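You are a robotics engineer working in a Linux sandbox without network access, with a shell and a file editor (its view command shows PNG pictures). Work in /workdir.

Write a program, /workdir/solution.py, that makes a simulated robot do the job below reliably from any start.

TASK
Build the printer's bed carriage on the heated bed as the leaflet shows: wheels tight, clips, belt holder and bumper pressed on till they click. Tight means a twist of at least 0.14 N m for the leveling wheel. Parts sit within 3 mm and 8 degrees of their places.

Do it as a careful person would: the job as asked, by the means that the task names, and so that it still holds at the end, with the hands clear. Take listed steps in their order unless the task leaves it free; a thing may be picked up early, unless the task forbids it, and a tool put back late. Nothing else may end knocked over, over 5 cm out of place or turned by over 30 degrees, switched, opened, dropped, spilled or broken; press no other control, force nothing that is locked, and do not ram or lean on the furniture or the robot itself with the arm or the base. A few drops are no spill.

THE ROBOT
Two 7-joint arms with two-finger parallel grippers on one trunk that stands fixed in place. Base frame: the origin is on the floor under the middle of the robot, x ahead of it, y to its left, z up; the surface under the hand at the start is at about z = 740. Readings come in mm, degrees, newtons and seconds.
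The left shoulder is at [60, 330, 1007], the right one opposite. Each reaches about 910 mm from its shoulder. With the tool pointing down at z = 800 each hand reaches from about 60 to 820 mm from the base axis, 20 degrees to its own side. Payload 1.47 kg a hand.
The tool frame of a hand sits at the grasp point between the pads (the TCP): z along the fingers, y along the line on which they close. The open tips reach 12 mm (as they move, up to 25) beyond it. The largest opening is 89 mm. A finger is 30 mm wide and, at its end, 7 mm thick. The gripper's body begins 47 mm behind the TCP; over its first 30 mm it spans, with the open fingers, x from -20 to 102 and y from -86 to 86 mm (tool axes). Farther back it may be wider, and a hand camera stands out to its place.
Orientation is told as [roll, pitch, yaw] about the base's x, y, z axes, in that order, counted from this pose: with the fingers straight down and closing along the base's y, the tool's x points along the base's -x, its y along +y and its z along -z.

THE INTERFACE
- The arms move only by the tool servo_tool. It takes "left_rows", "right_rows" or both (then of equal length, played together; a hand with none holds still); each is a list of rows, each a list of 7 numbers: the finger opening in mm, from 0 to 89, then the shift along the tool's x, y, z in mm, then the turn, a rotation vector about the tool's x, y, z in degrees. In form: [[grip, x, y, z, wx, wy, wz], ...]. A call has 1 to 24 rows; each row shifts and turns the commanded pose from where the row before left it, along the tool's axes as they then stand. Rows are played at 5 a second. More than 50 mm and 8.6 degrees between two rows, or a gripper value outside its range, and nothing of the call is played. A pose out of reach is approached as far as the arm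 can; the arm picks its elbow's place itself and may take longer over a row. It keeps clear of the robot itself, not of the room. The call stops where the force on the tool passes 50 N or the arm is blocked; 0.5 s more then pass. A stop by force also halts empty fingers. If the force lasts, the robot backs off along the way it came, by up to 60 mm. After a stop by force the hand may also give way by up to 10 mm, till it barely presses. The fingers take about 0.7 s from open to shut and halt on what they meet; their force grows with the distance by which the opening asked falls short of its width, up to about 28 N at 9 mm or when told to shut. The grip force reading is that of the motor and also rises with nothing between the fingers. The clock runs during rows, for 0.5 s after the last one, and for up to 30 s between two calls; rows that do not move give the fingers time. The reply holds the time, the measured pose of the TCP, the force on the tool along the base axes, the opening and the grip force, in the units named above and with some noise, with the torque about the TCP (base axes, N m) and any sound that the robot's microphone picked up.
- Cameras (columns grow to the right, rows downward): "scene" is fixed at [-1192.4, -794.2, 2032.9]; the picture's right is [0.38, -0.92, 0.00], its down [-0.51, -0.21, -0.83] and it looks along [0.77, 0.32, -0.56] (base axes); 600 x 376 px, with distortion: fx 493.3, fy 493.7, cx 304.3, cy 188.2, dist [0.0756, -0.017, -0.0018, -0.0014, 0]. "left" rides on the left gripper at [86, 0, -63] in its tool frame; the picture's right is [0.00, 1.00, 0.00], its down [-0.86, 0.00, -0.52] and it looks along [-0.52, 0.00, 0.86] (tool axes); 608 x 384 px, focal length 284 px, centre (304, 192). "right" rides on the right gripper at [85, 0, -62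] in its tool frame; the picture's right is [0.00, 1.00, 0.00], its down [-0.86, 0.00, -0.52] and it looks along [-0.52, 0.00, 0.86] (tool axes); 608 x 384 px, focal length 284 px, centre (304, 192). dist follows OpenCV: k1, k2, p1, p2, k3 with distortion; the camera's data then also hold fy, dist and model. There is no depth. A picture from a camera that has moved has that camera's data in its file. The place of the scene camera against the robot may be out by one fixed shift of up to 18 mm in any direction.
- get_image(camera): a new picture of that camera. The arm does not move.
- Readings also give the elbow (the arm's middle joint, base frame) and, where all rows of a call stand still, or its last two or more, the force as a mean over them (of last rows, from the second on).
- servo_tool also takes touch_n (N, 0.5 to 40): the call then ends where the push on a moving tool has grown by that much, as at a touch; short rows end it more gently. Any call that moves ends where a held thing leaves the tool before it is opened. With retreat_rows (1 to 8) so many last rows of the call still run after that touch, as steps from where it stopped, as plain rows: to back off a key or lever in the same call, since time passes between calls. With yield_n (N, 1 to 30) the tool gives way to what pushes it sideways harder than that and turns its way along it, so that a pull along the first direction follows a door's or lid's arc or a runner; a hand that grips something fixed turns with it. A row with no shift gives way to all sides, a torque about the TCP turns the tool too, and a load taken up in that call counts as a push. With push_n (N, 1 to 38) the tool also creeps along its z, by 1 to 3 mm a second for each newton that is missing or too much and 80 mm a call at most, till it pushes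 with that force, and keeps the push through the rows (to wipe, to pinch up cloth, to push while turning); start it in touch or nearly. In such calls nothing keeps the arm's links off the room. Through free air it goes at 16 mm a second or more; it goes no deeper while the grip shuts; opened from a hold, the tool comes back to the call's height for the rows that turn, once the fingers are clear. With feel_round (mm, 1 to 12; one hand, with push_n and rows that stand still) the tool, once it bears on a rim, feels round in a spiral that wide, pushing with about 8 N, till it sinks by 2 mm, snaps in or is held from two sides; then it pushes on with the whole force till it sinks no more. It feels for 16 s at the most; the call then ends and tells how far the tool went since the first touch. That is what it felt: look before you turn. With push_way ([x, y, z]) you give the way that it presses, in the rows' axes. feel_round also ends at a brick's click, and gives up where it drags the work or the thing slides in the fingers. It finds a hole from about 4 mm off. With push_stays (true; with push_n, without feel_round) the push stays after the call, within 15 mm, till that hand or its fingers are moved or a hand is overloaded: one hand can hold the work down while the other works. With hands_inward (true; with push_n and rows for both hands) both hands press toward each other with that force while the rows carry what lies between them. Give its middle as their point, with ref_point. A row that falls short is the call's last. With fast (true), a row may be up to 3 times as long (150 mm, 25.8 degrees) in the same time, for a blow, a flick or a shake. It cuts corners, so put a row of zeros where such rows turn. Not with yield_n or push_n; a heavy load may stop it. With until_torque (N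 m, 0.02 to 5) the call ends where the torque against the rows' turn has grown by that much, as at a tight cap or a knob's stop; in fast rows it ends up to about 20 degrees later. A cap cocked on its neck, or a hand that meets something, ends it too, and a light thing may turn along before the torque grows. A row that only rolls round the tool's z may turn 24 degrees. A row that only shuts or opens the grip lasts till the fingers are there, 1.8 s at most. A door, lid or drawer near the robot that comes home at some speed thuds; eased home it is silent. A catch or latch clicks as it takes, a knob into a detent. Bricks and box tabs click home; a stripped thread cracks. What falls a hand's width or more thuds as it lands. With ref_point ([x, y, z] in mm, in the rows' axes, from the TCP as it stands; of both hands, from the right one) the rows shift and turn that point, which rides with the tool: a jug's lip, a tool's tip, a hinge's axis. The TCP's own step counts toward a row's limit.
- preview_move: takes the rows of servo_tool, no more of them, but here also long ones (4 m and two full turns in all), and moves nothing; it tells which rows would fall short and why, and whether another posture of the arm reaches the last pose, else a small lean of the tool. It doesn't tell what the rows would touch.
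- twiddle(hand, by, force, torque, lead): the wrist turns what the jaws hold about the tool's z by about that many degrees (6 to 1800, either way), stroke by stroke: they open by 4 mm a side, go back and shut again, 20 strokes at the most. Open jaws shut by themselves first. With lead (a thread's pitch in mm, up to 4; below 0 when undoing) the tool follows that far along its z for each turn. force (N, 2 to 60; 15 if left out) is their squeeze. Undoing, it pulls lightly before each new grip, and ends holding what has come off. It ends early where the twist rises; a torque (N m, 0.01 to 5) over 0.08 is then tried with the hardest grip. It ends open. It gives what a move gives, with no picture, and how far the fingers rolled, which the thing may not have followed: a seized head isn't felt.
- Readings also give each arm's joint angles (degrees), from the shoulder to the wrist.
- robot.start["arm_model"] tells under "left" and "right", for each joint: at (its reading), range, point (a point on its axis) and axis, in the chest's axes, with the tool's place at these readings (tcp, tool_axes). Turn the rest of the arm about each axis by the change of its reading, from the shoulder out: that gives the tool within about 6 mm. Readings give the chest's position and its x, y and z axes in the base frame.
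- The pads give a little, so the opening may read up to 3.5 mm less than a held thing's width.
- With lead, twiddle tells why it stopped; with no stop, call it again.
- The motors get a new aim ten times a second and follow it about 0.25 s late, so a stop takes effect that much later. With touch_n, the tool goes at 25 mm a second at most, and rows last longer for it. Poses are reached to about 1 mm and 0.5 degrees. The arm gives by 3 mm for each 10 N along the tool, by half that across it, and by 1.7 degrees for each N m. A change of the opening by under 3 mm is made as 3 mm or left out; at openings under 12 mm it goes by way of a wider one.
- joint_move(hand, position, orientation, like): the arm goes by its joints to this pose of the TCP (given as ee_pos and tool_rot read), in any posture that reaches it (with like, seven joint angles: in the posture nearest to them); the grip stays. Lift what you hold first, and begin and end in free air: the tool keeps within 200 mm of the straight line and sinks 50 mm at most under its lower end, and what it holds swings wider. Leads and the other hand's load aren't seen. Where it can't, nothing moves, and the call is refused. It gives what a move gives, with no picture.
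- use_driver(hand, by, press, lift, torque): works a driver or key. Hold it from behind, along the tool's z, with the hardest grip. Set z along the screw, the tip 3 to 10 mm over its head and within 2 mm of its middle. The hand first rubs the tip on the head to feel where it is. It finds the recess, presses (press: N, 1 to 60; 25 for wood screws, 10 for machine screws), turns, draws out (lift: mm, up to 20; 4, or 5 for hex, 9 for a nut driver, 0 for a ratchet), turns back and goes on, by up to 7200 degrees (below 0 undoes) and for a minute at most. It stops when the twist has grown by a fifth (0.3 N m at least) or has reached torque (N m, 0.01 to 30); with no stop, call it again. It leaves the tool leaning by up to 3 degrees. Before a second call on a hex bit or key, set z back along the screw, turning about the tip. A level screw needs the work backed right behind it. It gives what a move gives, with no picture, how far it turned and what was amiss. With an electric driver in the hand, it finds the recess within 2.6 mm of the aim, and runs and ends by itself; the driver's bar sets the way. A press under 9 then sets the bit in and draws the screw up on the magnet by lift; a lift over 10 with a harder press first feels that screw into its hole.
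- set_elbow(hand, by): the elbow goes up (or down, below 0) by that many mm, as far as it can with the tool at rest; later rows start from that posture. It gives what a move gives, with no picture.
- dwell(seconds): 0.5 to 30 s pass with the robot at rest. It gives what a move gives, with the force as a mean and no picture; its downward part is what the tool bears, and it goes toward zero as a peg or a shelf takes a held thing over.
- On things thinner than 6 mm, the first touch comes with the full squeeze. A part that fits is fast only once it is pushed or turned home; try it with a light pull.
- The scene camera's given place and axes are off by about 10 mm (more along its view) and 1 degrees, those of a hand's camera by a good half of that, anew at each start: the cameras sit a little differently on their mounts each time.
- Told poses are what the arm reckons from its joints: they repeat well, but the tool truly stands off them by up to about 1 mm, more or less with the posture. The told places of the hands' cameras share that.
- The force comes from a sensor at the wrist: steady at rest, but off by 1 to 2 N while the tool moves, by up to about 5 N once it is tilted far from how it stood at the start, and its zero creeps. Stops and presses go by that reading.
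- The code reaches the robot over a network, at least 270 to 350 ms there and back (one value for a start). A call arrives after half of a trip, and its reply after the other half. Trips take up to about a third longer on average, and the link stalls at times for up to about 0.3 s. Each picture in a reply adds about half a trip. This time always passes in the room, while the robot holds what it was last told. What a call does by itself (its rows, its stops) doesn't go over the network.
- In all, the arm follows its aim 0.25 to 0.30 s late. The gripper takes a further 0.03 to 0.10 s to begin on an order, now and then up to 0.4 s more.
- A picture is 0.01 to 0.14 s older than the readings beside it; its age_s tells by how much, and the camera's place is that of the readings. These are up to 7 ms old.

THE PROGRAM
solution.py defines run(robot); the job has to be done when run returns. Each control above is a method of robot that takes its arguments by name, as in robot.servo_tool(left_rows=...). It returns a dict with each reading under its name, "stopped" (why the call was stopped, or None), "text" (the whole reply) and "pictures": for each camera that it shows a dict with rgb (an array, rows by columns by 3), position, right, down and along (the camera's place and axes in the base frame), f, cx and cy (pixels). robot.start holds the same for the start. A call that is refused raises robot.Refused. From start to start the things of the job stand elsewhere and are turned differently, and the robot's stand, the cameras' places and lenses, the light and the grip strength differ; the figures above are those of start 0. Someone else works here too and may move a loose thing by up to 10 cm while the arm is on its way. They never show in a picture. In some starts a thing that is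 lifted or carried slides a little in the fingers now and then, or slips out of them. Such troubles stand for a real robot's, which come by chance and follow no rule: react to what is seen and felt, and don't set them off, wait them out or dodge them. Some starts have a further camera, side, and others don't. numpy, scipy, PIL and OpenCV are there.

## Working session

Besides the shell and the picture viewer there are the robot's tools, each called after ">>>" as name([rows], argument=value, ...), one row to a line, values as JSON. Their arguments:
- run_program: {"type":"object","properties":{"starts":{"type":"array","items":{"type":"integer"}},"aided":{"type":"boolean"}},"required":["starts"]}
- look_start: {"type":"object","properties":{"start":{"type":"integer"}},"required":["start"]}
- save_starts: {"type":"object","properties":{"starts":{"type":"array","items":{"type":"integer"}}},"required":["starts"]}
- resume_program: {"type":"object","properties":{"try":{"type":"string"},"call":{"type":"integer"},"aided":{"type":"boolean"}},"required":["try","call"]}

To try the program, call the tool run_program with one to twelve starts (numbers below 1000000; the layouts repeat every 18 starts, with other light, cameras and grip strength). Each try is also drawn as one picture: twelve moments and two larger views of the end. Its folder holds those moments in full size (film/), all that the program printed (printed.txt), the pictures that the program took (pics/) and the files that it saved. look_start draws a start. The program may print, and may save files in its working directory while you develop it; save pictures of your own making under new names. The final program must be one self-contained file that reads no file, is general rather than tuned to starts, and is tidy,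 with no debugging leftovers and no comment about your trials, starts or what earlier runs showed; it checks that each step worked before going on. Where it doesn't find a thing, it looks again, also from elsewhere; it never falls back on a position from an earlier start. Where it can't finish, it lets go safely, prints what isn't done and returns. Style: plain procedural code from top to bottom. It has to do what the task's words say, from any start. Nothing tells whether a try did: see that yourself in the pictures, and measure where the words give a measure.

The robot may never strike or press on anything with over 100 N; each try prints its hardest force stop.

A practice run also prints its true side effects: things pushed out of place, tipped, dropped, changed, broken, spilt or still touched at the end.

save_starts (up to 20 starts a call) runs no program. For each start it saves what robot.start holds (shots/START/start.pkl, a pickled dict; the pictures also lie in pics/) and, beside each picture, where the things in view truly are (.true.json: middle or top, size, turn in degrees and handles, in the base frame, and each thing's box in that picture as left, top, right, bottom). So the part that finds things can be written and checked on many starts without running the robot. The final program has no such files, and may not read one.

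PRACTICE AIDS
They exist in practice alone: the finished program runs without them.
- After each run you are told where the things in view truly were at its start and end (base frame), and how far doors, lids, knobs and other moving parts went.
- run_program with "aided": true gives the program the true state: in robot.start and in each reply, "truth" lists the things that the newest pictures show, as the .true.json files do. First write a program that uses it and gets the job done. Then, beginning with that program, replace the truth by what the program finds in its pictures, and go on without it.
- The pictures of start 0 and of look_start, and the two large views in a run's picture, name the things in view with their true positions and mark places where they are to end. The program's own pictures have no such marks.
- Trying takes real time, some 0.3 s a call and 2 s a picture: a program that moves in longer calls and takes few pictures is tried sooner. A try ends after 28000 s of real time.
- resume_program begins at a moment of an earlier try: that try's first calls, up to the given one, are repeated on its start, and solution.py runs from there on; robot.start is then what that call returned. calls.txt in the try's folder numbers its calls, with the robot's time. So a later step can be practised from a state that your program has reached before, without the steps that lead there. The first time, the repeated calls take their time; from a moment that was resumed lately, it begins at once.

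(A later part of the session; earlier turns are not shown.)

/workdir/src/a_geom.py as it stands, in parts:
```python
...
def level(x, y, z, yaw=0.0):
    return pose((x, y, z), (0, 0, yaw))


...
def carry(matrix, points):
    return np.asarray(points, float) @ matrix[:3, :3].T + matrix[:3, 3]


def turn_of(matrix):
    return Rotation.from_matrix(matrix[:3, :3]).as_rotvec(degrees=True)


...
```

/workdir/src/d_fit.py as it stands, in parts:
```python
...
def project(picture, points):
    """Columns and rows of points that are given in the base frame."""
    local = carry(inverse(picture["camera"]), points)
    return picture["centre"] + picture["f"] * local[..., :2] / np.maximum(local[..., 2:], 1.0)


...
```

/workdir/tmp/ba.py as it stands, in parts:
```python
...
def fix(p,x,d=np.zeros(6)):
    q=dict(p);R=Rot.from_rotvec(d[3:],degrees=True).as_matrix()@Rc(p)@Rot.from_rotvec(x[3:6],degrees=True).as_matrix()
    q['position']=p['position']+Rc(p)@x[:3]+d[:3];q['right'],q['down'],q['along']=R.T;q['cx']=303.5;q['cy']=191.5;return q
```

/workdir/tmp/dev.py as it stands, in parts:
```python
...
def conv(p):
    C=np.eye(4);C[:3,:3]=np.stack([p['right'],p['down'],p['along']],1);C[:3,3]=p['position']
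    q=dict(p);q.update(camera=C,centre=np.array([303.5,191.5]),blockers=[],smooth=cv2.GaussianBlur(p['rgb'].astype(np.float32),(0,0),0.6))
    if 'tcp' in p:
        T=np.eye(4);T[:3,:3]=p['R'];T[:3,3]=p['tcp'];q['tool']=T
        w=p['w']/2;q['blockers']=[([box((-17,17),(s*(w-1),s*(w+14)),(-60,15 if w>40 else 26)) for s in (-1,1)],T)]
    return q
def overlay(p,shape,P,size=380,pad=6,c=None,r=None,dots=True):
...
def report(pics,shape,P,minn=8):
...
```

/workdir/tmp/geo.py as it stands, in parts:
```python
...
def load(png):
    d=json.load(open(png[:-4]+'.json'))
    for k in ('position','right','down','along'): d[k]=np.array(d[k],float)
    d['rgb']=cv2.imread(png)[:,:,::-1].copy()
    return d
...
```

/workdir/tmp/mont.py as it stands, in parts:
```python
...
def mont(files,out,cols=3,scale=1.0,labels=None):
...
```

```bash
cd /workdir; cat src/a_geom.py src/b_model.py src/c_shapes.py src/d_fit.py
```

```text
"""Build the printer's bed carriage as the leaflet shows.

Lengths are in mm and angles in degrees. A pose is a 4 x 4 matrix. Every thing
has a model of convex bodies, which is fitted to the edges in the pictures of
the hand cameras.
"""
import itertools

import cv2
import numpy as np
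from scipy.spatial import ConvexHull
from scipy.spatial.transform import Rotation

HANDS = ("left", "right")
TABLE = 740.0
UP = np.array([0.0, 0.0, 1.0])


# ---------------------------------------------------------------- poses

def pose(shift=(0, 0, 0), turn=(0, 0, 0)):
    matrix = np.eye(4)
    matrix[:3, :3] = Rotation.from_rotvec(np.radians(turn)).as_matrix()
    matrix[:3, 3] = shift
    return matrix


def level(x, y, z, yaw=0.0):
    return pose((x, y, z), (0, 0, yaw))


def shifted(matrix, shift):
    return pose(shift) @ matrix


def raised(matrix, height):
    return shifted(matrix, (0, 0, height))


def inverse(matrix):
    return np.linalg.inv(matrix)


def carry(matrix, points):
    return np.asarray(points, float) @ matrix[:3, :3].T + matrix[:3, 3]


def turn_of(matrix):
    return Rotation.from_matrix(matrix[:3, :3]).as_rotvec(degrees=True)


def bearing_of(vector):
    return float(np.degrees(np.arctan2(vector[1], vector[0])))


def heading(angle):
    return np.array([np.cos(np.radians(angle)), np.sin(np.radians(angle)), 0.0])


def wrap(angle, period=360.0):
    return (angle + period / 2) % period - period / 2


def length(vector):
    return float(np.linalg.norm(vector))


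def flat_gap(one, other):
    return length(one[:2, 3] - other[:2, 3])


def nudged(matrix, change, axes):
    """The pose shifted, and turned about its own origin, along the given axes."""
    result = pose(turn=axes @ change[3:]) @ matrix
    result[:3, 3] = matrix[:3, 3] + axes @ change[:3]
    return result


# ---------------------------------------------------------------- models

def body(points):
    """A convex body: corners, face planes, and edges with their two face normals."""
    points = np.asarray(points, float)
    hull = ConvexHull(points)
    normals = hull.equations[:, :3]
    edges = []
    for face, corners in enumerate(hull.simplices):
        for k, other in enumerate(hull.neighbors[face]):
            if other > face and normals[face] @ normals[other] < 0.9999:
                edges.append([*points[np.delete(corners, k)], normals[face], normals[other]])
    return {"points": points[hull.vertices], "edges": np.array(edges),
            "planes": np.unique(hull.equations.round(5), axis=0)}


def box(xs, ys, zs):
    return body(list(itertools.product(xs, ys, zs)))


def circle(x, y, z, radius, sides=24):
    return np.array([(x, y, z) + radius * heading(360 * k / sides) for k in range(sides)])


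def lathe(x, y, profile, place=np.eye(4), sides=24):
    rings = [circle(x, y, z, radius, sides) for z, radius in profile]
    return body(carry(place, np.vstack(rings)))


def line_mark(corners, normal=UP):
    """A closed line on a face, such as the rim of a hole."""
    corners = np.asarray(corners, float)
    ends = np.roll(corners, 1, axis=0)
    return np.array([[a, b, normal, normal] for a, b in zip(corners, ends)])


def square_mark(x0, x1, y0, y1, z):
    return line_mark([(x0, y0, z), (x1, y0, z), (x1, y1, z), (x0, y1, z)])


def model(bodies, marks=(), step=1.2):
    """Bodies and marks, with sample points along all their edges."""
    rows = []
    for a, b, one, other in np.vstack([each["edges"] for each in bodies] + list(marks)):
        span = length(b - a)
        count = max(1, round(span / step))
        sharp = one @ other < 0.8 or one @ other > 0.9999
        for k in range(count):
            rows.append([*(a + (b - a) * (k + 0.5) / count), *((b - a) / span), *one, *other, sharp])
    rows = np.array(rows)
    return {"bodies": bodies, "points": np.vstack([each["points"] for each in bodies]),
            "at": rows[:, :3], "way": rows[:, 3:6], "one": rows[:, 6:9], "other": rows[:, 9:12],
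            "sharp": rows[:, 12] > 0}


SIDES = (-1, 1)
CORNERS = [(85, 85), (85, -85), (-85, -85), (-85, 85)]
SEATS = [(35, 42), (0, -42), (-35, 42)]
BED_TOP = 749.0
SCREW_HEIGHT = 28.0
ON_ITS_SIDE = pose((0, 0, 7.5), (0, 90, 0))


def both_sides(xs, ys, zs):
    return [box(xs, side * np.array(ys), zs) for side in SIDES]


def spacer_model(height):
    return model([lathe(0, 0, [(0, 8), (height, 8)])],
                 [line_mark(circle(0, 0, height, 2.4, 12)), line_mark(circle(0, 0, 0, 2.4, 12), -UP)])


def lobed_ring(z, radius, depth):
    return [(radius + depth * np.cos(np.radians(10 * angle))) * heading(angle) + z * UP
            for angle in np.arange(0, 360, 6)]


def seat_bodies(x, y):
    bodies = [box((x - 15.7, x + 15.7), (y - 11.3, y + 11.3), (4, 9.5))]
    for along, across in itertools.product(SIDES, SIDES):
        bodies.append(box((x + along * 8.6, x + along * 15.7), (y + across * 11, y + across * 15), (4, 9.5)))
    return bodies


SHAPES = {
    "cover": model([box((-9, 9), (-20, 8.5), (0, 3)), box((1, 21), (-45, -20), (0, 16))],
                   [line_mark(circle(0, 0, 3, 2.5, 12))], 1.5),
    "short spacer": spacer_model(15),
    "tall spacer": spacer_model(18),
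    "wheel": model([lathe(0, 0, [(0, 18.8), (14, 18.8)], sides=40)],
                   [line_mark(circle(0, 0, 14, 2.0, 12))], 1.5),
    "bearing": model([lathe(0, 0, [(-12, 7.5), (12, 7.5)], ON_ITS_SIDE)],
                     [line_mark(carry(ON_ITS_SIDE, circle(0, 0, 12 * end, 5.8, 16)), end * heading(0))
                      for end in SIDES]),
    "clip": model([box((-8, 8), (-15, 15), (18.5, 22))] + both_sides((-8, 8), (12, 15), (0, 18.5))),
    "bumper": model([lathe(0, 0, [(0, 8), (16, 8), (18, 6)])]),
    "holder": model([box((-9, 9), (-15, 15), (0, 10))] + both_sides((-9, 9), (1.3, 11), (10, 20))),
}
PLATE = model(
    [box(side * np.array([74, 96]), (-97, 97), (0, 4)) for side in SIDES]
    + both_sides((-74, 74), (27, 57), (0, 4)) + [box((-12.5, 12.5), (-27, 27), (0, 4))]
    + [each for seat in SEATS for each in seat_bodies(*seat)]
    + [lathe(0, 8 * side, [(4, 2), (9, 2)], sides=12) for side in SIDES]
    + [lathe(-85, 0, [(4, 2.5), (11.5, 2.5)], sides=12)],
    [line_mark(circle(x, y, 4, 2.75, 12)) for x, y in CORNERS], 2.0)
BED = model(
    [box((-121, 121), (-121, 121), (-9, -4)), box((-110, 110), (-110, 110), (-4, 0)),
     box((90, 102), (43.5, 61.5), (0, 7))]
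    + [box(side * np.array([110.5, 122.5]), end * np.array([57, 101]), (-4, 3)) for side in SIDES for end in SIDES]
    + [box(end * np.array([57, 101]), side * np.array([110.5, 122.5]), (-4, 3)) for side in SIDES for end in SIDES]
    + [lathe(x, y, [(0, 2), (SCREW_HEIGHT, 2)], sides=12) for x, y in CORNERS], (), 3.0)


# ---------------------------------------------------------------- fitting models to pictures

def project(picture, points):
    """Columns and rows of points that are given in the base frame."""
    local = carry(inverse(picture["camera"]), points)
    return picture["centre"] + picture["f"] * local[..., :2] / np.maximum(local[..., 2:], 1.0)


def onto_height(picture, pixels, z):
    """Where the rays through these pixels meet the level plane at z."""
    slopes = (np.asarray(pixels, float) - picture["centre"]) / picture["f"]
    rays = np.concatenate([slopes, np.ones_like(slopes[..., :1])], -1) @ picture["camera"][:3, :3].T
    eye = picture["camera"][:3, 3]
    return eye + rays * (z - eye[2]) / np.minimum(rays[..., 2:], -0.05)


def hidden(points, eye, bodies, margin):
    """Which points lie behind, or inside, bodies that are grown by the margin."""
    result = np.zeros(len(points), bool)
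    for each in bodies:
        planes = each["planes"]
        outside = points @ planes[:, :3].T + planes[:, 3] - margin
        rate = (eye - points) @ planes[:, :3].T
        crossing = -outside / np.where(np.abs(rate) < 1e-9, 1e-9, rate)
        enter = np.where(rate <= -1e-9, crossing, 0).max(1)
        leave = np.where(rate > -1e-9, crossing, 1).min(1)
        result |= enter < leave
    return result


def visible_edges(picture, shape, place):
    """Edge points of a model that the picture shows, and the edges' normals in it."""
    eye = picture["camera"][:3, 3]
    local_eye = carry(inverse(place), eye)
    sight = local_eye - shape["at"]
    one, other = (sight * shape["one"]).sum(1) > 0, (sight * shape["other"]).sum(1) > 0
    chosen = np.flatnonzero((one != other) | (shape["sharp"] & one & other))
    pixels = project(picture, carry(place, shape["at"][chosen]))
    limits = np.array(picture["rgb"].shape[1::-1]) - 5
    chosen = chosen[((pixels > 4) & (pixels < limits)).all(1)]
    chosen = chosen[~hidden(shape["at"][chosen], local_eye, shape["bodies"], -0.1)]
    for bodies, where in picture["blockers"]:
        back = inverse(where)
        chosen = chosen[~hidden(carry(back @ place, shape["at"][chosen]), carry(back, eye), bodies, 0.8)]
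    points = shape["at"][chosen]
    along = (project(picture, carry(place, points + 0.1 * shape["way"][chosen]))
             - project(picture, carry(place, points)))
    along /= np.linalg.norm(along, axis=1, keepdims=True) + 1e-12
    return points, along[:, ::-1] * [1, -1]


def edge_profiles(picture, pixels, normals, reach):
    """The colour gradient along each normal, every half pixel out to the reach."""
    steps = np.arange(-2 * reach - 1, 2 * reach + 2) / 2
    total = 0
    for aside in (-1, 0, 1):
        start = pixels + aside * normals[:, ::-1] * [1, -1]
        grid = (start[:, None] + steps[None, :, None] * normals[:, None]).astype(np.float32)
        total = total + cv2.remap(picture["smooth"], grid, None, cv2.INTER_CUBIC,
                                  borderMode=cv2.BORDER_REPLICATE)
    return np.linalg.norm(total[:, 2:] - total[:, :-2], axis=2) / 3


def nearest_edges(profiles, width):
    """Offset in pixels and strength of the likeliest edge in each profile."""
    offsets = (np.arange(profiles.shape[1]) - profiles.shape[1] // 2) / 2
    peaks = np.zeros_like(profiles)
    inner = profiles[:, 1:-1]
    peaks[:, 1:-1] = inner * (inner >= profiles[:, :-2]) * (inner > profiles[:, 2:])
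    strength = peaks ** 2 / (peaks ** 2 + 10.0 ** 2)
    best = (strength * np.exp(-0.5 * (offsets / width) ** 2)).argmax(1).clip(1, len(offsets) - 2)
    rows = np.arange(len(profiles))
    low, middle, high = (profiles[rows, best + k] for k in (-1, 0, 1))
    fine = (0.5 * (low - high) / np.minimum(low - 2 * middle + high, -1e-6)).clip(-0.5, 0.5)
    return offsets[best] + fine / 2, strength[rows, best]


def edge_rates(picture, points, normals, place, axes):
    """Pixels along the normals for each mm of shift and each degree of turn."""
    world = carry(place, points)
    pixels = project(picture, world)
    moves = [np.broadcast_to(axis, world.shape) for axis in axes.T]
    moves += [np.radians(np.cross(axis, world - place[:3, 3])) for axis in axes.T]
    rates = [((project(picture, world + 0.01 * move) - pixels) * normals).sum(1) * 100 for move in moves]
    return pixels, np.stack(rates, 1)


def search(picture, shape, place, spread, axes):
    """Of all poses within the spread, the one whose edges the picture bears out best."""
    points, normals = visible_edges(picture, shape, place)
    if len(points) < 12:
        return place
    thin = slice(None, None, 1 + len(points) // 500)
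    points, normals = points[thin], normals[thin]
    pixels, rates = edge_rates(picture, points, normals, place, axes)
    _, sizes, ways = np.linalg.svd(rates * spread / np.sqrt(len(points)), full_matrices=False)
    pitch = 0.7
    while np.prod(2 * np.floor(2.2 * sizes / pitch) + 1) > 12000:
        pitch *= 1.15
    counts = np.floor(2.2 * sizes / pitch)
    grid = np.array(list(itertools.product(*[np.arange(-n, n + 1) * pitch / max(size, 1e-9)
                                             for n, size in zip(counts, sizes)])))
    changes = grid @ ways * spread
    moves = (changes @ rates.T).astype(np.float32)
    reach = int(min(np.abs(moves).max(), 70)) + 2
    profiles = edge_profiles(picture, pixels, normals, reach)
    profiles = cv2.dilate(profiles, np.ones((1, 2 * int(pitch) + 1)))
    profiles = profiles / (profiles + 15.0)
    columns = (2 * (moves + reach) + 0.5).astype(np.int32).clip(0, 4 * reach)
    scores = profiles[np.arange(len(points)), columns].mean(1) - 0.004 * (grid ** 2).sum(1)
    return nudged(place, changes[scores.argmax()], axes)


def edge_terms(picture, shape, place, axes, width):
    """Offsets to the edges in the picture, their weights, and their rates of change."""
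    points, normals = visible_edges(picture, shape, place)
    if len(points) < 6:
        return np.zeros(0), np.zeros(0), np.zeros((0, 6))
    pixels, rates = edge_rates(picture, points, normals, place, axes)
    offsets, strength = nearest_edges(edge_profiles(picture, pixels, normals, int(2 * width) + 2), width)
    return offsets, strength / (1 + (offsets / (0.6 * width)) ** 2) ** 2, rates


def fit(pictures, shape, guess, spread, axes=np.eye(3), start=None):
    """The pose near the guess that fits the pictures, and the share of edges found.

    The spread tells how far the guess may be off: three shifts and three turns.
    """
    spread = np.maximum(np.array(spread, float), 1e-3)
    place = search(pictures[-1], shape, guess, spread, axes) if start is None else start
    share = 0.0
    for width in (2.5, 2.0, 1.5, 1.2, 1.0, 1.0):
        terms = [edge_terms(picture, shape, place, axes, width) for picture in pictures]
        offsets, weights, rates = (np.concatenate(column) for column in zip(*terms))
        if len(offsets) < 12:
            return place, 0.0
        so_far = np.concatenate([(place[:3, 3] - guess[:3, 3]) @ axes, turn_of(place @ inverse(guess)) @ axes])
        normal = rates.T @ (rates * weights[:, None]) + np.diag(spread ** -2)
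        place = nudged(place, np.linalg.solve(normal, rates.T @ (weights * offsets) - so_far / spread ** 2), axes)
        share = float((weights > 0.15).mean())
    return place, share
```

```bash
cd /workdir; cat tmp/base.py tmp/dev.py tmp/mont.py tmp/geo.py
```

```text
import numpy as np, cv2, pickle
from scipy.spatial.transform import Rotation as Rot
R0=np.diag([-1.,1,-1]); RD=np.diag([1.,-1,-1])
SH={'left':np.array([60,330.]),'right':np.array([60,-330.])}
CAM=np.array([86,0,-63.]); AL=np.array([-0.5176,0,0.8556])
S={'log':[]}
def rv(v): return Rot.from_rotvec(v,degrees=True).as_matrix()
def rz(a): return rv([0,0,a])
def wrap(a): return (a+180)%360-180
def rpy(r,p,y): return Rot.from_euler('xyz',[r,p,y],degrees=True).as_matrix()@R0
def ori(c,th=0): return rz(c)@rv([0,-th,0])@RD
def az(h,p): return np.degrees(np.arctan2(p[1]-SH[h][1],p[0]-SH[h][0]))
def split(R):
    z=R[:,2]; ax=np.cross([0,0,-1],z); s=np.linalg.norm(ax)
    t=ax/max(s,1e-9)*np.degrees(np.arctan2(s,-z[2])); x=rv(-t)@R[:,0]
    return t,np.degrees(np.arctan2(x[1],x[0]))
def init(robot):
    S['robot']=robot; S['r']=robot.start
    for h in ('left','right'):
        S[h]=[*meas(h),robot.start[h+'_width']]
        if S[h][2]>88: S[h][2]=89
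def meas(h): r=S['r']; return np.array(r[h+'_ee_pos'],float),rpy(*r[h+'_tool_rot'])
def rows_to(h,p,R=None,g=None,step=45,ang=8):
    p0,Ra,g0=S[h]
    R=Ra if R is None else R; g=g0 if g is None else g
    p=np.array(p,float)
    t0,c0=split(Ra);t1,c1=split(R)
    q7=S['r'][h+'_joint angles'][6]*(1 if h=='left' else -1)
    s0=q7+wrap(c0-az(h,p0)-q7); s1=wrap(c1-az(h,p))
    if abs(wrap(c1-c0))<1 and np.linalg.norm(p-p0)<150: s1=s0+wrap(s1-s0)
    c1=c0+(s1-s0)+az(h,p)-az(h,p0)
    n=max(1,int(np.ceil(max(np.linalg.norm(p-p0)/step,(np.linalg.norm(t1-t0)+abs(c1-c0))/ang))))
    rows=[];Rc=Ra
    for i in range(1,n+1):
        k=i/n; Rn=rv(t0+(t1-t0)*k)@rz(c0+(c1-c0)*k)@RD
        rows.append([float(g)]+list(map(float,Rc.T@(p-p0)/n))+list(map(float,Rot.from_matrix(Rc.T@Rn).as_rotvec(degrees=True))))
        Rc=Rn
    return rows,[p,R,g]
def say(h,tag=''):
    r=S['r']; print(tag,h[0],np.round(meas(h)[0],1),r[h+'_tool_rot'],'F',r[h+'_wrist_force'],'T',r[h+'_torque'],'w',r[h+'_width'],r[h+'_gripper_force'],r['stopped'] or '',*[l for l in r['text'].split('\n') if not l.startswith(('left_','right_','chest','clock','head','left joints','right joints'))])
def go(h,p,R=None,g=None,step=45,ang=8,show=False,**kw):
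    rows,end=rows_to(h,p,R,g,step,ang)
    for i in range(0,len(rows),24):
        r=S['r']=S['robot'].servo_tool(**{h+'_rows':rows[i:i+24]},**kw)
        if r['stopped']: break
    S[h]=end
    pm,Rm=meas(h)
    bad=r['stopped'] or np.linalg.norm(pm-end[0])>5 or Rot.from_matrix(Rm.T@end[1]).magnitude()>0.04
    if bad: S[h]=[pm,Rm,end[2]]
    if show or bad: say(h,'to %s'%np.round(end[0],1))
    return r
def pic(h,tag=''):
    r=S['robot'].get_image(camera=h); p=dict(r['pictures'][h])
    if h in SH: p.update(hand=h,tag=tag,tcp=meas(h)[0],R=meas(h)[1],w=S['r'][h+'_width'],q=S['r'][h+'_joint angles'],truth=r.get('truth')); S['log'].append(p)
    return p
def view(h,T,d,R,tag=''):
    p=np.array(T,float)-R@(CAM+AL*d)
    go(h,p,R); S['r']=S['robot'].dwell(seconds=0.5); return pic(h,tag)
def dump(): pickle.dump(S['log'],open('log.pkl','wb'))
import glob,sys,pickle
exec(''.join(open(f).read() for f in sorted(glob.glob('/workdir/src/[a-y]_*.py'))))
from mont import mont
np.set_printoptions(precision=2,suppress=True,linewidth=170)
def conv(p):
    C=np.eye(4);C[:3,:3]=np.stack([p['right'],p['down'],p['along']],1);C[:3,3]=p['position']
    q=dict(p);q.update(camera=C,centre=np.array([303.5,191.5]),blockers=[],smooth=cv2.GaussianBlur(p['rgb'].astype(np.float32),(0,0),0.6))
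    if 'tcp' in p:
        T=np.eye(4);T[:3,:3]=p['R'];T[:3,3]=p['tcp'];q['tool']=T
        w=p['w']/2;q['blockers']=[([box((-17,17),(s*(w-1),s*(w+14)),(-60,15 if w>40 else 26)) for s in (-1,1)],T)]
    return q
def overlay(p,shape,P,size=380,pad=6,c=None,r=None,dots=True):
    uv=project(p,carry(P,shape['points']));
    if c is None: c=(uv.min(0)+uv.max(0))/2;r=(uv.max(0)-uv.min(0)).max()/2+pad
    k=size/2/r;M=np.array([[-k,0,size/2+k*c[0]],[0,-k,size/2+k*c[1]]])
    im=cv2.warpAffine(p['rgb'][:,:,::-1],M,(size,size),flags=cv2.INTER_CUBIC);im=np.clip(255*(im/255.)**0.75,0,255).astype('u1')
    pts,n=visible_edges(p,shape,P)
    if dots:
      for u in project(p,carry(P,pts)):
        q=M@[*u,1];cv2.circle(im,(int(q[0]*8),int(q[1]*8)),7,(255,255,0),-1,cv2.LINE_AA,3)
    return im
def report(pics,shape,P,minn=8):
    # least-squares offset of every flat face / radius from the edge residuals
    import collections
    rows=[];keys={}
    for p,PP in zip(pics,P if isinstance(P,list) else [P]*len(pics)):
        pts,nr=visible_edges(p,shape,PP)
        if len(pts)<5: continue
        px,rates=edge_rates(p,pts,nr,PP,PP[:3,:3]);off,st=nearest_edges(edge_profiles(p,px,nr,5),1.6)
        from scipy.spatial import cKDTree
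        idx=cKDTree(shape['at']).query(pts)[1]
        for j,i in enumerate(idx):
            e={}
            for n in {tuple(shape['one'][i].round(3)),tuple(shape['other'][i].round(3))}:
                n=np.array(n);a=np.abs(n).argmax()
                k=('xyz'[a],round(pts[j][a],1)) if abs(n[a])>0.999 else ('r',)
                n=np.abs(n) if abs(n[a])>0.999 else n
                e[keys.setdefault(k,len(keys))]=rates[j,:3]@n
            rows.append((e,off[j],st[j]))
    A=np.zeros((len(rows),len(keys)))
    for i,(e,_,_) in enumerate(rows):
        for k,v in e.items(): A[i,k]=v
    b=np.array([r[1] for r in rows]);w0=np.array([r[2] for r in rows]);x=np.zeros(len(keys))
    for it in range(10):
        w=w0/(1+((b-A@x)/0.7)**2);x=np.linalg.solve(A.T@(A*w[:,None])+3*np.eye(len(x)),A.T@(w*b))
    print('   ',' '.join('%s%s:%+.2f'%(k[0],k[1] if len(k)>1 else '',x[i]) for k,i in sorted(keys.items()) if (w*(A[:,i]!=0)).sum()>minn))
import sys,cv2,numpy as np
def mont(files,out,cols=3,scale=1.0,labels=None):
    ims=[]
    for i,f in enumerate(files):
        im=cv2.imread(f) if isinstance(f,str) else f
        if im is None: im=np.zeros((384,608,3),np.uint8)
        im=cv2.resize(im,None,fx=scale,fy=scale,interpolation=cv2.INTER_CUBIC if scale>1 else cv2.INTER_AREA)
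        t=labels[i] if labels else (f if isinstance(f,str) else str(i))
        cv2.putText(im,t[-40:],(3,14),0,0.45,(0,255,255),1)
        ims.append(im)
    h=max(i.shape[0] for i in ims);w=max(i.shape[1] for i in ims)
    rows=(len(ims)+cols-1)//cols
    M=np.zeros((rows*h,cols*w,3),np.uint8)
    for k,im in enumerate(ims):
        r,c=divmod(k,cols);M[r*h:r*h+im.shape[0],c*w:c*w+im.shape[1]]=im
    cv2.imwrite(out,M)
if __name__=='__main__':
    mont(sys.argv[4:],sys.argv[1],int(sys.argv[2]),float(sys.argv[3]))
import json,numpy as np,cv2
def load(png):
    d=json.load(open(png[:-4]+'.json'))
    for k in ('position','right','down','along'): d[k]=np.array(d[k],float)
    d['rgb']=cv2.imread(png)[:,:,::-1].copy()
    return d
def ray(p,u,v):
    d=p['along']+p['right']*(u-p['cx'])/p['f']+p['down']*(v-p['cy'])/p['f']
    return d/np.linalg.norm(d)
def onz(p,u,v,z):
    d=ray(p,u,v); return p['position']+d*(z-p['position'][2])/d[2]
def proj(p,X):
    d=np.asarray(X,float)-p['position']; w=d@p['along']
    return np.stack([p['cx']+p['f']*(d@p['right'])/w,p['cy']+p['f']*(d@p['down'])/w],-1)
def tri(obs):
    A=np.zeros((3,3));b=np.zeros(3)
    for p,u,v in obs:
        d=ray(p,u,v);M=np.eye(3)-np.outer(d,d);A+=M;b+=M@p['position']
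    return np.linalg.solve(A,b)
def ortho(p,x0,x1,y0,y1,z,s,interp=cv2.INTER_CUBIC):
    xs=np.arange(x1,x0,-1/s);ys=np.arange(y1,y0,-1/s)
    X=np.stack(list(np.meshgrid(xs,ys,indexing='ij'))+[np.full((len(xs),len(ys)),float(z))],-1)
    d=X-p['position'];w=d@p['along'];a=d@p['right']/w;b=d@p['down']/w
    if 'dist' in p:
        k1,k2,p1,p2,k3=p['dist'];r2=a*a+b*b;k=1+k1*r2+k2*r2*r2
        a,b=a*k+2*p1*a*b+p2*(r2+2*a*a),b*k+p1*(r2+2*b*b)+2*p2*a*b
        w=np.where(r2>3,-1,w)
    u=p['cx']+p['f']*a;v=p['cy']+p.get('fy',p['f'])*b
    u[w<=0]=-99
    return cv2.remap(p['rgb'],u.astype('f'),v.astype('f'),interp)
```

```bash
cd /workdir; ls shots/0/pics; python3 -c "
import json
for f in ['scene','left','right']:
    d=json.load(open('shots/0/pics/000_%s.true.json'%f))
    print(f, type(d))
    for t in (d if isinstance(d,list) else d.get('things',d)): print('  ',t)
" | cut -c1-260; cat tmp/parts0.py; ls runs/008_start0; cat runs/008_start0/printed.txt | tail -30 | cut -c1-250
```

```text
000_left.json
000_left.png
000_left.true.json
000_right.json
000_right.png
000_right.true.json
000_scene.json
000_scene.png
000_scene.true.json
scene <class 'dict'>
   {'name': 'terminal cover', 'centre': [263.0, -34.0, 748.0], 'size': [54.0, 30.0, 16.0], 'yaw': -152.0, 'tilt': 0, 'foot_top_z': [740.0, 756.0], 'box': [264, 217, 272, 225]}
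   {'name': 'short spacer', 'centre': [501.0, -194.0, 747.0], 'size': [16.0, 16.0, 15.0], 'yaw': -107.0, 'tilt': 0, 'foot_top_z': [740.0, 755.0]}
   {'name': 'tall spacer', 'centre': [427.0, -281.0, 749.0], 'size': [16.0, 16.0, 18.0], 'yaw': -71.0, 'tilt': 0, 'foot_top_z': [740.0, 758.0]}
   {'name': 'tall spacer', 'centre': [644.0, -305.0, 749.0], 'size': [16.0, 16.0, 18.0], 'yaw': 82.0, 'tilt': 0, 'foot_top_z': [740.0, 758.0]}
   {'name': 'carriage plate', 'centre': [410.0, 240.0, 770.0], 'size': [194.0, 192.0, 12.0], 'yaw': -92.0, 'tilt': 0, 'foot_top_z': [764.0, 776.0], 'box': [212, 168, 257, 200]}
   {'name': 'linear bearing', 'centre': [285.0, -374.0, 747.0], 'size': [15.0, 24.0, 15.0], 'yaw': 37.0, 'tilt': 0, 'foot_top_z': [740.0, 755.0], 'box': [343, 234, 350, 239]}
   {'name': 'linear bearing', 'centre': [584.0, -239.0, 747.0], 'size': [15.0, 24.0, 15.0], 'yaw': -135.0, 'tilt': 0, 'foot_top_z': [740.0, 755.0]}
   {'name': 'leveling wheel', 'centre': [539.0, -310.0, 747.0], 'size': [39.0, 39.0, 14.0], 'yaw': 106.0, 'tilt': 0, 'foot_top_z': [740.0, 754.0]}
   {'name': 'leveling wheel', 'centre': [392.0, -393.0, 747.0], 'size': [39.0, 39.0, 14.0], 'yaw': 126.0, 'tilt': 0, 'foot_top_z': [740.0, 754.0], 'box': [354, 218, 364, 226]}
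   {'name': 'leveling wheel', 'centre': [527.0, -381.0, 747.0], 'size': [39.0, 39.0, 14.0], 'yaw': 21.0, 'tilt': 0, 'foot_top_z': [740.0, 754.0], 'box': [360, 200, 370, 208]}
   {'name': 'leveling wheel', 'centre': [405.0, -501.0, 747.0], 'size': [39.0, 39.0, 14.0], 'yaw': -169.0, 'tilt': 0, 'foot_top_z': [740.0, 754.0], 'box': [380, 223, 390, 231]}
   {'name': 'bearing clip', 'centre': [270.0, 158.0, 748.0], 'size': [30.0, 16.0, 22.0], 'yaw': -13.0, 'tilt': 90, 'foot_top_z': [740.0, 756.0], 'box': [224, 204, 233, 212]}
   {'name': 'bearing clip', 'centre': [279.0, -108.0, 748.0], 'size': [30.0, 16.0, 22.0], 'yaw': 129.0, 'tilt': 90, 'foot_top_z': [740.0, 756.0], 'box': [281, 218, 290, 225]}
   {'name': 'bearing clip', 'centre': [519.0, -257.0, 748.0], 'size': [30.0, 16.0, 22.0], 'yaw': -179.0, 'tilt': 90, 'foot_top_z': [740.0, 756.0]}
   {'name': 'end bumper', 'centre': [264.0, 46.0, 749.0], 'size': [16.0, 16.0, 18.0], 'yaw': 84.0, 'tilt': 0, 'foot_top_z': [740.0, 758.0], 'box': [249, 212, 253, 218]}
   {'name': 'heated bed', 'centre': [442.0, 0.0, 761.0], 'size': [220.0, 220.0, 32.0], 'yaw': -90.0, 'tilt': 0, 'foot_top_z': [745.0, 777.0], 'box': [245, 176, 310, 215]}
left <class 'dict'>
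   {'name': 'terminal cover', 'centre': [263.0, -34.0, 748.0], 'size': [54.0, 30.0, 16.0], 'yaw': -152.0, 'tilt': 0, 'foot_top_z': [740.0, 756.0]}
   {'name': 'short spacer', 'centre': [501.0, -194.0, 747.0], 'size': [16.0, 16.0, 15.0], 'yaw': -107.0, 'tilt': 0, 'foot_top_z': [740.0, 755.0], 'box': [135, 119, 153, 134]}
   {'name': 'tall spacer', 'centre': [427.0, -281.0, 749.0], 'size': [16.0, 16.0, 18.0], 'yaw': -71.0, 'tilt': 0, 'foot_top_z': [740.0, 758.0], 'box': [41, 59, 66, 75]}
   {'name': 'tall spacer', 'centre': [644.0, -305.0, 749.0], 'size': [16.0, 16.0, 18.0], 'yaw': 82.0, 'tilt': 0, 'foot_top_z': [740.0, 758.0], 'box': [92, 205, 109, 220]}
   {'name': 'carriage plate', 'centre': [410.0, 240.0, 770.0], 'size': [194.0, 192.0, 12.0], 'yaw': -92.0, 'tilt': 0, 'foot_top_z': [764.0, 776.0], 'box': [394, 0, 576, 139]}
   {'name': 'linear bearing', 'centre': [285.0, -374.0, 747.0], 'size': [15.0, 24.0, 15.0], 'yaw': 37.0, 'tilt': 0, 'foot_top_z': [740.0, 755.0]}
   {'name': 'linear bearing', 'centre': [584.0, -239.0, 747.0], 'size': [15.0, 24.0, 15.0], 'yaw': -135.0, 'tilt': 0, 'foot_top_z': [740.0, 755.0], 'box': [121, 171, 139, 188]}
   {'name': 'leveling wheel', 'centre': [539.0, -310.0, 747.0], 'size': [39.0, 39.0, 14.0], 'yaw': 106.0, 'tilt': 0, 'foot_top_z': [740.0, 754.0], 'box': [52, 138, 87, 166]}
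   {'name': 'leveling wheel', 'centre': [392.0, -393.0, 747.0], 'size': [39.0, 39.0, 14.0], 'yaw': 126.0, 'tilt': 0, 'foot_top_z': [740.0, 754.0]}
   {'name': 'leveling wheel', 'centre': [527.0, -381.0, 747.0], 'size': [39.0, 39.0, 14.0], 'yaw': 21.0, 'tilt': 0, 'foot_top_z': [740.0, 754.0], 'box': [0, 129, 35, 158]}
   {'name': 'leveling wheel', 'centre': [405.0, -501.0, 747.0], 'size': [39.0, 39.0, 14.0], 'yaw': -169.0, 'tilt': 0, 'foot_top_z': [740.0, 754.0]}
   {'name': 'bearing clip', 'centre': [270.0, 158.0, 748.0], 'size': [30.0, 16.0, 22.0], 'yaw': -13.0, 'tilt': 90, 'foot_top_z': [740.0, 756.0]}
   {'name': 'bearing clip', 'centre': [279.0, -108.0, 748.0], 'size': [30.0, 16.0, 22.0], 'yaw': 129.0, 'tilt': 90, 'foot_top_z': [740.0, 756.0]}
   {'name': 'bearing clip', 'centre': [519.0, -257.0, 748.0], 'size': [30.0, 16.0, 22.0], 'yaw': -179.0, 'tilt': 90, 'foot_top_z': [740.0, 756.0], 'box': [86, 126, 116, 151]}
   {'name': 'end bumper', 'centre': [264.0, 46.0, 749.0], 'size': [16.0, 16.0, 18.0], 'yaw': 84.0, 'tilt': 0, 'foot_top_z': [740.0, 758.0]}
   {'name': 'heated bed', 'centre': [442.0, 0.0, 761.0], 'size': [220.0, 220.0, 32.0], 'yaw': -90.0, 'tilt': 0, 'foot_top_z': [745.0, 777.0], 'box': [182, 0, 384, 162]}
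right <class 'dict'>
   {'name': 'terminal cover', 'centre': [263.0, -34.0, 748.0], 'size': [54.0, 30.0, 16.0], 'yaw': -152.0, 'tilt': 0, 'foot_top_z': [740.0, 756.0]}
   {'name': 'short spacer', 'centre': [501.0, -194.0, 747.0], 'size': [16.0, 16.0, 15.0], 'yaw': -107.0, 'tilt': 0, 'foot_top_z': [740.0, 755.0], 'box': [442, 56, 465, 75]}
   {'name': 'tall spacer', 'centre': [427.0, -281.0, 749.0], 'size': [16.0, 16.0, 18.0], 'yaw': -71.0, 'tilt': 0, 'foot_top_z': [740.0, 758.0]}
   {'name': 'tall spacer', 'centre': [644.0, -305.0, 749.0], 'size': [16.0, 16.0, 18.0], 'yaw': 82.0, 'tilt': 0, 'foot_top_z': [740.0, 758.0], 'box': [328, 178, 342, 196]}
   {'name': 'carriage plate', 'centre': [410.0, 240.0, 770.0], 'size': [194.0, 192.0, 12.0], 'yaw': -92.0, 'tilt': 0, 'foot_top_z': [764.0, 776.0]}
   {'name': 'linear bearing', 'centre': [285.0, -374.0, 747.0], 'size': [15.0, 24.0, 15.0], 'yaw': 37.0, 'tilt': 0, 'foot_top_z': [740.0, 755.0]}
   {'name': 'linear bearing', 'centre': [584.0, -239.0, 747.0], 'size': [15.0, 24.0, 15.0], 'yaw': -135.0, 'tilt': 0, 'foot_top_z': [740.0, 755.0], 'box': [383, 130, 408, 153]}
   {'name': 'leveling wheel', 'centre': [539.0, -310.0, 747.0], 'size': [39.0, 39.0, 14.0], 'yaw': 106.0, 'tilt': 0, 'foot_top_z': [740.0, 754.0], 'box': [318, 83, 355, 122]}
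   {'name': 'leveling wheel', 'centre': [392.0, -393.0, 747.0], 'size': [39.0, 39.0, 14.0], 'yaw': 126.0, 'tilt': 0, 'foot_top_z': [740.0, 754.0]}
   {'name': 'leveling wheel', 'centre': [527.0, -381.0, 747.0], 'size': [39.0, 39.0, 14.0], 'yaw': 21.0, 'tilt': 0, 'foot_top_z': [740.0, 754.0], 'box': [251, 70, 289, 111]}
   {'name': 'leveling wheel', 'centre': [405.0, -501.0, 747.0], 'size': [39.0, 39.0, 14.0], 'yaw': -169.0, 'tilt': 0, 'foot_top_z': [740.0, 754.0]}
   {'name': 'bearing clip', 'centre': [270.0, 158.0, 748.0], 'size': [30.0, 16.0, 22.0], 'yaw': -13.0, 'tilt': 90, 'foot_top_z': [740.0, 756.0]}
   {'name': 'bearing clip', 'centre': [279.0, -108.0, 748.0], 'size': [30.0, 16.0, 22.0], 'yaw': 129.0, 'tilt': 90, 'foot_top_z': [740.0, 756.0]}
   {'name': 'bearing clip', 'centre': [519.0, -257.0, 748.0], 'size': [30.0, 16.0, 22.0], 'yaw': -179.0, 'tilt': 90, 'foot_top_z': [740.0, 756.0], 'box': [375, 67, 403, 100]}
   {'name': 'end bumper', 'centre': [264.0, 46.0, 749.0], 'size': [16.0, 16.0, 18.0], 'yaw': 84.0, 'tilt': 0, 'foot_top_z': [740.0, 758.0]}
   {'name': 'heated bed', 'centre': [442.0, 0.0, 761.0], 'size': [220.0, 220.0, 32.0], 'yaw': -90.0, 'tilt': 0, 'foot_top_z': [745.0, 777.0], 'box': [516, 0, 608, 116]}
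from ba import *
from mont import mont
out=pickle.load(open('ba.pkl','rb'))
L=[fix(p,out['007_start0',p['hand']][0]) for p in pickle.load(open('../runs/008_start0/log.pkl','rb'))]
TR={'holder':[406,400,750],'clip':[270,158,748],'bumper':[264,46,749],'cover':[263,-34,748],'bearing':[584,-239,747],'wheel':[405,-501,747],'spacer':[427,-281,749]}
def crop(p,T,mm=30,size=380,gain=1.0):
    c=proj(p,T);r=mm*p['f']/np.linalg.norm(p['position']-T);k=size/2/r
    M=np.array([[-k,0,size/2+k*c[0]],[0,-k,size/2+k*c[1]]])
    im=cv2.warpAffine(p['rgb'][:,:,::-1],M,(size,size),flags=cv2.INTER_CUBIC)
    return np.clip(255*(im/255.)**0.75*gain,0,255).astype('u1'),M
def rect(p,O,yaw,z,x0,x1,y0,y1,s,grid=10):
    R=Rot.from_euler('z',yaw,degrees=True).as_matrix()
    q=dict(p);q['position']=R.T@(p['position']-np.array([O[0],O[1],0.]))
    for k in ('right','down','along'): q[k]=R.T@p[k]
    o=ortho(q,x0,x1,y0,y1,z,s)[:,:,::-1]
    o=np.clip(255*(o/255.)**0.7,0,255).astype('u1').copy()
    for x in np.arange(np.ceil(x0/grid)*grid,x1,grid):
        cv2.putText(o,'%d'%x,(0,int((x1-x)*s)+4),0,0.35,(0,255,255),1)
        for y in np.arange(np.ceil(y0/grid)*grid,y1,grid):
            cv2.circle(o,(int((y1-y)*s),int((x1-x)*s)),1,(0,0,255),-1)
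    for y in np.arange(np.ceil(y0/grid)*grid,y1,grid): cv2.putText(o,'%d'%y,(int((y1-y)*s)-8,o.shape[0]-3),0,0.35,(0,255,255),1)
    return o
calls.txt
film
film.png
log.pkl
pics
printed.txt
solution.py
```

View /workdir/start0/pics/000_left.png

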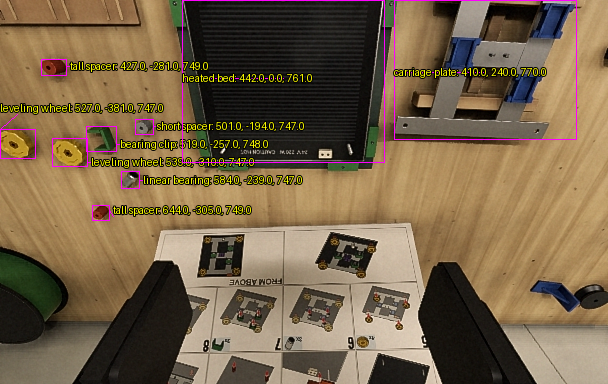

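View /workdir/shots/0/pics/000_scene.png

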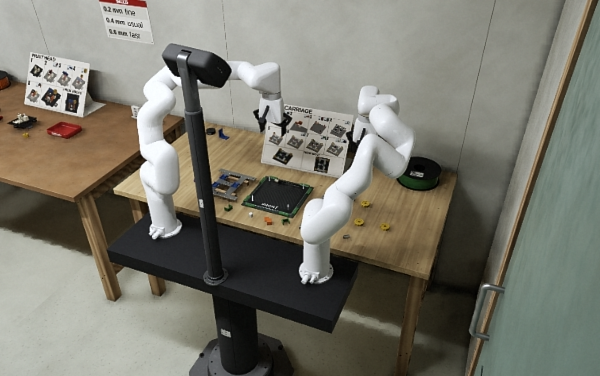

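```bash
cd /workdir/tmp; cat ba.py | head -40; cat t1.py; python3 -c "
import pickle,numpy as np
np.set_printoptions(precision=2,suppress=True,linewidth=170)
o=pickle.load(open('ba.pkl','rb'))
for k,v in o.items(): print(k,v[0])
for r in ['007_start0']:
  for i,p in enumerate(pickle.load(open('../runs/%s/log.pkl'%r,'rb'))): print(i,p['hand'],p['tag'],p['tcp'],p['w'],np.array(p['along']))
"
```

```text
import pickle,sys,numpy as np,cv2
from scipy.spatial.transform import Rotation as Rot
from scipy.optimize import least_squares
from scipy.sparse import lil_matrix
from geo import *
def Rc(p):
    M=np.stack([p['right'],p['down'],p['along']],1);u,_,v=np.linalg.svd(M);return u@v
def tracks(ps):
    sift=cv2.SIFT_create(3000,contrastThreshold=0.02)
    F=[]
    for p in ps:
        g=cv2.cvtColor(p['rgb'],cv2.COLOR_RGB2GRAY)
        m=np.full(g.shape,255,np.uint8);m[255:,:225]=0;m[255:,385:]=0
        k,d=sift.detectAndCompute(g,m)
        F.append((np.array([q.pt for q in k])-0.25+0.5,d))
    par={}
    def find(a):
        while par.setdefault(a,a)!=a: a=par[a]
        return a
    bf=cv2.BFMatcher()
    for i in range(len(ps)):
        for j in range(i):
            for m,n in bf.knnMatch(F[i][1],F[j][1],k=2):
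                if m.distance>0.7*n.distance: continue
                a=F[i][0][m.queryIdx];b=F[j][0][m.trainIdx]
                A=onz(ps[i],*a,748);B=onz(ps[j],*b,748)
                if np.linalg.norm(A-B)<40 and np.linalg.norm(A-ps[i]['position'])<480: par[find((i,m.queryIdx))]=find((j,m.trainIdx))
    T={}
    for a in list(par): T.setdefault(find(a),[]).append(a)
    out=[]
    for t in T.values():
        if len(t)>=3 and len(set(i for i,_ in t))==len(t): out.append([(i,*F[i][0][k]) for i,k in t])
    return out
def ba(ps,T,intr=False,sp=0.3,sr=0.04):
    n=len(ps);RC=np.array([Rc(p) for p in ps]);PC=np.array([p['position'] for p in ps])
    X=np.array([np.mean([onz(ps[i],u,v,746) for i,u,v in t],0) for t in T])
    O=np.array([(k,i,u,v) for k,t in enumerate(T) for i,u,v in t]);ki=O[:,0].astype(int);vi=O[:,1].astype(int)
    x=np.r_[np.zeros(10+6*n),X.ravel()];W=np.ones(len(O))
    def res(x):
        d=x[10:10+6*n].reshape(n,6);X=x[10+6*n:].reshape(-1,3)
from parts0 import L,TR
from dev import *
G={'holder':('holder',level(406,400,740,7)),'clip':('clip',level(270,158,748,-13+90)@pose(turn=(0,-90,0))@pose((0,0,-11))),'bumper':('bumper',level(264,46,740)),
'cover':('cover',level(263,-34,740,-152+90)@pose((-6,18,0))),'bearing':('bearing',level(584,-239,740,-45)),'wheel':('wheel',level(405,-501,740)),'spacer':('tall spacer',level(427,-281,740))}
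ims=[]
for tag,(n,P) in G.items():
    ps=[conv(p) for p in L if p['tag']==tag]
    Q,s=fit(ps,SHAPES[n],P,(2,2,1,0,0,0 if tag in('bumper','wheel','spacer') else 4));print(tag,Q[:3,3],s);
    Qs=[fit([p],SHAPES[n],Q,(.3,.3,.3,0,0,0),start=Q)[0] for p in ps]
    report(ps,SHAPES[n],Qs)
    ims+=[overlay(ps[i],SHAPES[n],Qs[i]) for i in (0,-1)]
mont(ims,'a.png',5,1)
ps=[conv(p) for p in L if p['tag']=='plate']
Q,s=fit(ps,PLATE,level(394,246,764,3),(1,1,1,0,0,1));print(Q[:3,3],s);report(ps,PLATE,[fit([p],PLATE,Q,(.3,.3,.3,0,0,0),start=Q)[0] for p in ps],20)
('007_start0', 'left') [-0.2  -1.57  2.13 -0.27 -0.25 -0.22  0.    0.    0.   -0.  ]
('007_start0', 'right') [  3.73  -6.31 -15.45  -0.01   0.11  -0.19  -0.    -0.    -0.    -0.  ]
('007_start2', 'left') [-6.68 -2.63  4.8  -0.08 -0.5   0.21 -0.   -0.   -0.    0.  ]
('007_start2', 'right') [ 2.18  3.27 -7.85  0.09  0.59  0.13  0.    0.   -0.    0.  ]
('007_start5', 'left') [-1.69 -1.14  2.51  0.35  0.52  0.27 -0.    0.   -0.   -0.  ]
('007_start5', 'right') [-8.44  9.19 -5.54 -0.07  0.07  0.02  0.    0.   -0.    0.  ]
0 left finger [399.5 560.8 900.2] 88.7 [-0.21  0.47 -0.86]
1 left finger [399.5 560.8 900.2] 70.0 [-0.21  0.47 -0.86]
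2 left finger [399.5 560.8 900.3] 50.0 [-0.21  0.47 -0.86]
3 left finger [399.5 560.8 900.3] 29.9 [-0.21  0.47 -0.86]
4 left finger [399.5 560.8 900.3] 16.0 [-0.21  0.47 -0.86]
5 left finger [399.5 560.8 900.2] 0.0 [-0.21  0.47 -0.86]
6 left finger [399.5 560.8 900.2] 29.9 [-0.21  0.47 -0.86]
7 left finger [399.5 560.8 900.3] 60.0 [-0.21  0.47 -0.86]
8 left finger [399.5 560.8 900.3] 88.7 [-0.21  0.47 -0.86]
9 left bed [393.7  -7.2 906.2] 88.7 [ 0.51  0.09 -0.86]
10 left bed [481.6   6.7 909.1] 88.7 [ 0.    0.01 -1.  ]
11 left bed [458.3   3.5 837.2] 88.7 [ 0.27  0.05 -0.96]
12 left bed [438.   -3.5 913.6] 88.7 [ 0.18  0.22 -0.96]
13 left bed [445.3 -37.5 888.9] 88.7 [-0.04  0.52 -0.85]
14 left bed [446.3  -2.9 913.1] 88.7 [-0.21  0.18 -0.96]
15 left bed [411.5  27.6 848.5] 88.7 [-0.  0. -1.]
16 left bed [404.6  -1.9 908.9] 88.7 [-0.02  0.   -1.  ]
17 left bed [434.8  -7.6 855.8] 88.7 [-0.18 -0.21 -0.96]
18 left bed [473.9  37.6 906.6] 88.7 [-0.34 -0.39 -0.86]
19 left bed [442.3   6.8 913.2] 88.7 [-0.   -0.28 -0.96]
20 left bed [443.8  90.  910.8] 88.7 [-0.01 -0.65 -0.76]
21 left bed [441.3 -61.3 880.3] 88.7 [-0.    0.16 -0.99]
22 left screw [528.   66.1 819.6] 88.7 [-0.   -0.35 -0.94]
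23 left screw [ 529.  -105.5  820.6] 88.7 [-0.   -0.35 -0.94]
24 left screw [ 355.1 -105.5  819.6] 88.7 [-0.01 -0.36 -0.93]
25 left screw [355.4  68.7 819.4] 88.7 [-0.   -0.35 -0.93]
26 right finger [ 400.  -560.1  900.1] 88.7 [-0.21 -0.47 -0.86]
27 right finger [ 400.  -560.1  900.1] 70.0 [-0.21 -0.47 -0.86]
28 right finger [ 400.  -560.1  900.1] 50.0 [-0.21 -0.47 -0.86]
29 right finger [ 400.  -560.1  900.1] 29.9 [-0.21 -0.47 -0.86]
30 right finger [ 400.1 -560.1  900.1] 16.0 [-0.21 -0.47 -0.86]
31 right finger [ 400.  -560.1  900.1] 0.0 [-0.21 -0.47 -0.86]
32 right finger [ 400.  -560.1  900.1] 29.9 [-0.21 -0.47 -0.86]
33 right finger [ 400.1 -560.1  900.1] 60.0 [-0.21 -0.47 -0.86]
34 right finger [ 400.  -560.1  900.1] 88.7 [-0.21 -0.47 -0.86]
35 right bed [393.6   7.2 906.7] 88.7 [ 0.51 -0.08 -0.86]
36 right bed [481.5  -6.9 908.9] 88.7 [ 0.    0.01 -1.  ]
37 right bed [457.7  -3.5 838.1] 88.7 [ 0.27 -0.04 -0.96]
38 right bed [437.9   3.8 914.2] 88.7 [ 0.18 -0.21 -0.96]
39 right bed [444.7  37.7 889.9] 88.7 [-0.04 -0.51 -0.86]
40 right bed [446.1   3.2 914.2] 88.7 [-0.21 -0.18 -0.96]
41 right bed [410.2 -27.3 849.9] 88.7 [-0.01 -0.   -1.  ]
42 right bed [410.3 -27.3 850. ] 88.7 [-0.01 -0.   -1.  ]
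43 right bed [434.7   8.7 856.7] 88.7 [-0.18  0.21 -0.96]
44 right bed [473.7 -35.7 907. ] 88.7 [-0.34  0.4  -0.85]
45 right bed [441.8  -4.5 913.5] 88.7 [-0.    0.28 -0.96]
46 right bed [442.6 -88.2 910.8] 88.7 [-0.01  0.66 -0.75]
47 right bed [440.7  62.6 881.3] 88.7 [ 0.   -0.15 -0.99]
48 right screw [528.7 106.9 821.6] 88.7 [-0.01  0.37 -0.93]
49 right screw [528.8 -67.3 820.8] 88.7 [-0.01  0.37 -0.93]
50 right screw [354.8 -67.2 820.4] 88.7 [-0.01  0.37 -0.93]
51 right screw [355.  106.9 820.9] 88.7 [-0.01  0.37 -0.93]
```

```bash
cd /workdir/tmp; grep -n "def fix" -A8 ba.py; cat > t2.py <<'E'
from ba import fix
from dev import *
out=pickle.load(open('ba.pkl','rb'))
L=[conv(fix(p,out['007_start0',p['hand']][0])) for p in pickle.load(open('../runs/007_start0/log.pkl','rb'))]
ps=[p for p in L if p['tag'] in('bed','screw') and p['hand']=='left']
Q,s=fit(ps[:-4],BED,level(442,0,749),(1,1,1,0,0,0.3));print(Q[:3,3],turn_of(Q),s)
report(ps,BED,Q,20)
ims=[overlay(L[11],BED,Q,760,c=project(L[11],carry(Q,[85,70,0])),r=90),overlay(L[24],BED,Q,760,c=project(L[24],carry(Q,[-90,-90,0])),r=130)]
mont(ims,'a.png',2,1)
E
python3 t2.py
```

```text
76:def fix(p,x,d=np.zeros(6)):
77-    q=dict(p);R=Rot.from_rotvec(d[3:],degrees=True).as_matrix()@Rc(p)@Rot.from_rotvec(x[3:6],degrees=True).as_matrix()
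78-    q['position']=p['position']+Rc(p)@x[:3]+d[:3];q['right'],q['down'],q['along']=R.T;q['cx']=303.5;q['cy']=191.5;return q
[440.8    0.33 749.16] [0.   0.   0.09] 0.5348876642645188
    r:-0.20 x-122.5:-1.28 x-121.0:-2.20 x-110.5:-0.62 x-110.0:+0.45 x-101.0:-0.75 x-57.0:-0.64 x57.0:+0.90 x90.0:+0.32 x101.0:+0.96 x102.0:-0.14 x110.0:-0.34 x110.5:-0.16 x121.0:+2.26 x122.5:+1.49 y-122.5:-1.56 y-121.0:-2.31 y-110.5:+0.09 y-110.0:+0.15 y-101.0:-1.16 y-57.0:-1.07 y43.5:+0.43 y57.0:+0.48 y61.5:-0.14 y101.0:+0.59 y110.0:-0.64 y110.5:+0.36 y121.0:+1.88 y122.5:+1.02 z-9.0:+3.06 z-4.0:+0.44 z0.0:+0.22 z3.0:-0.73 z7.0:+0.02 z28.0:-0.23
```

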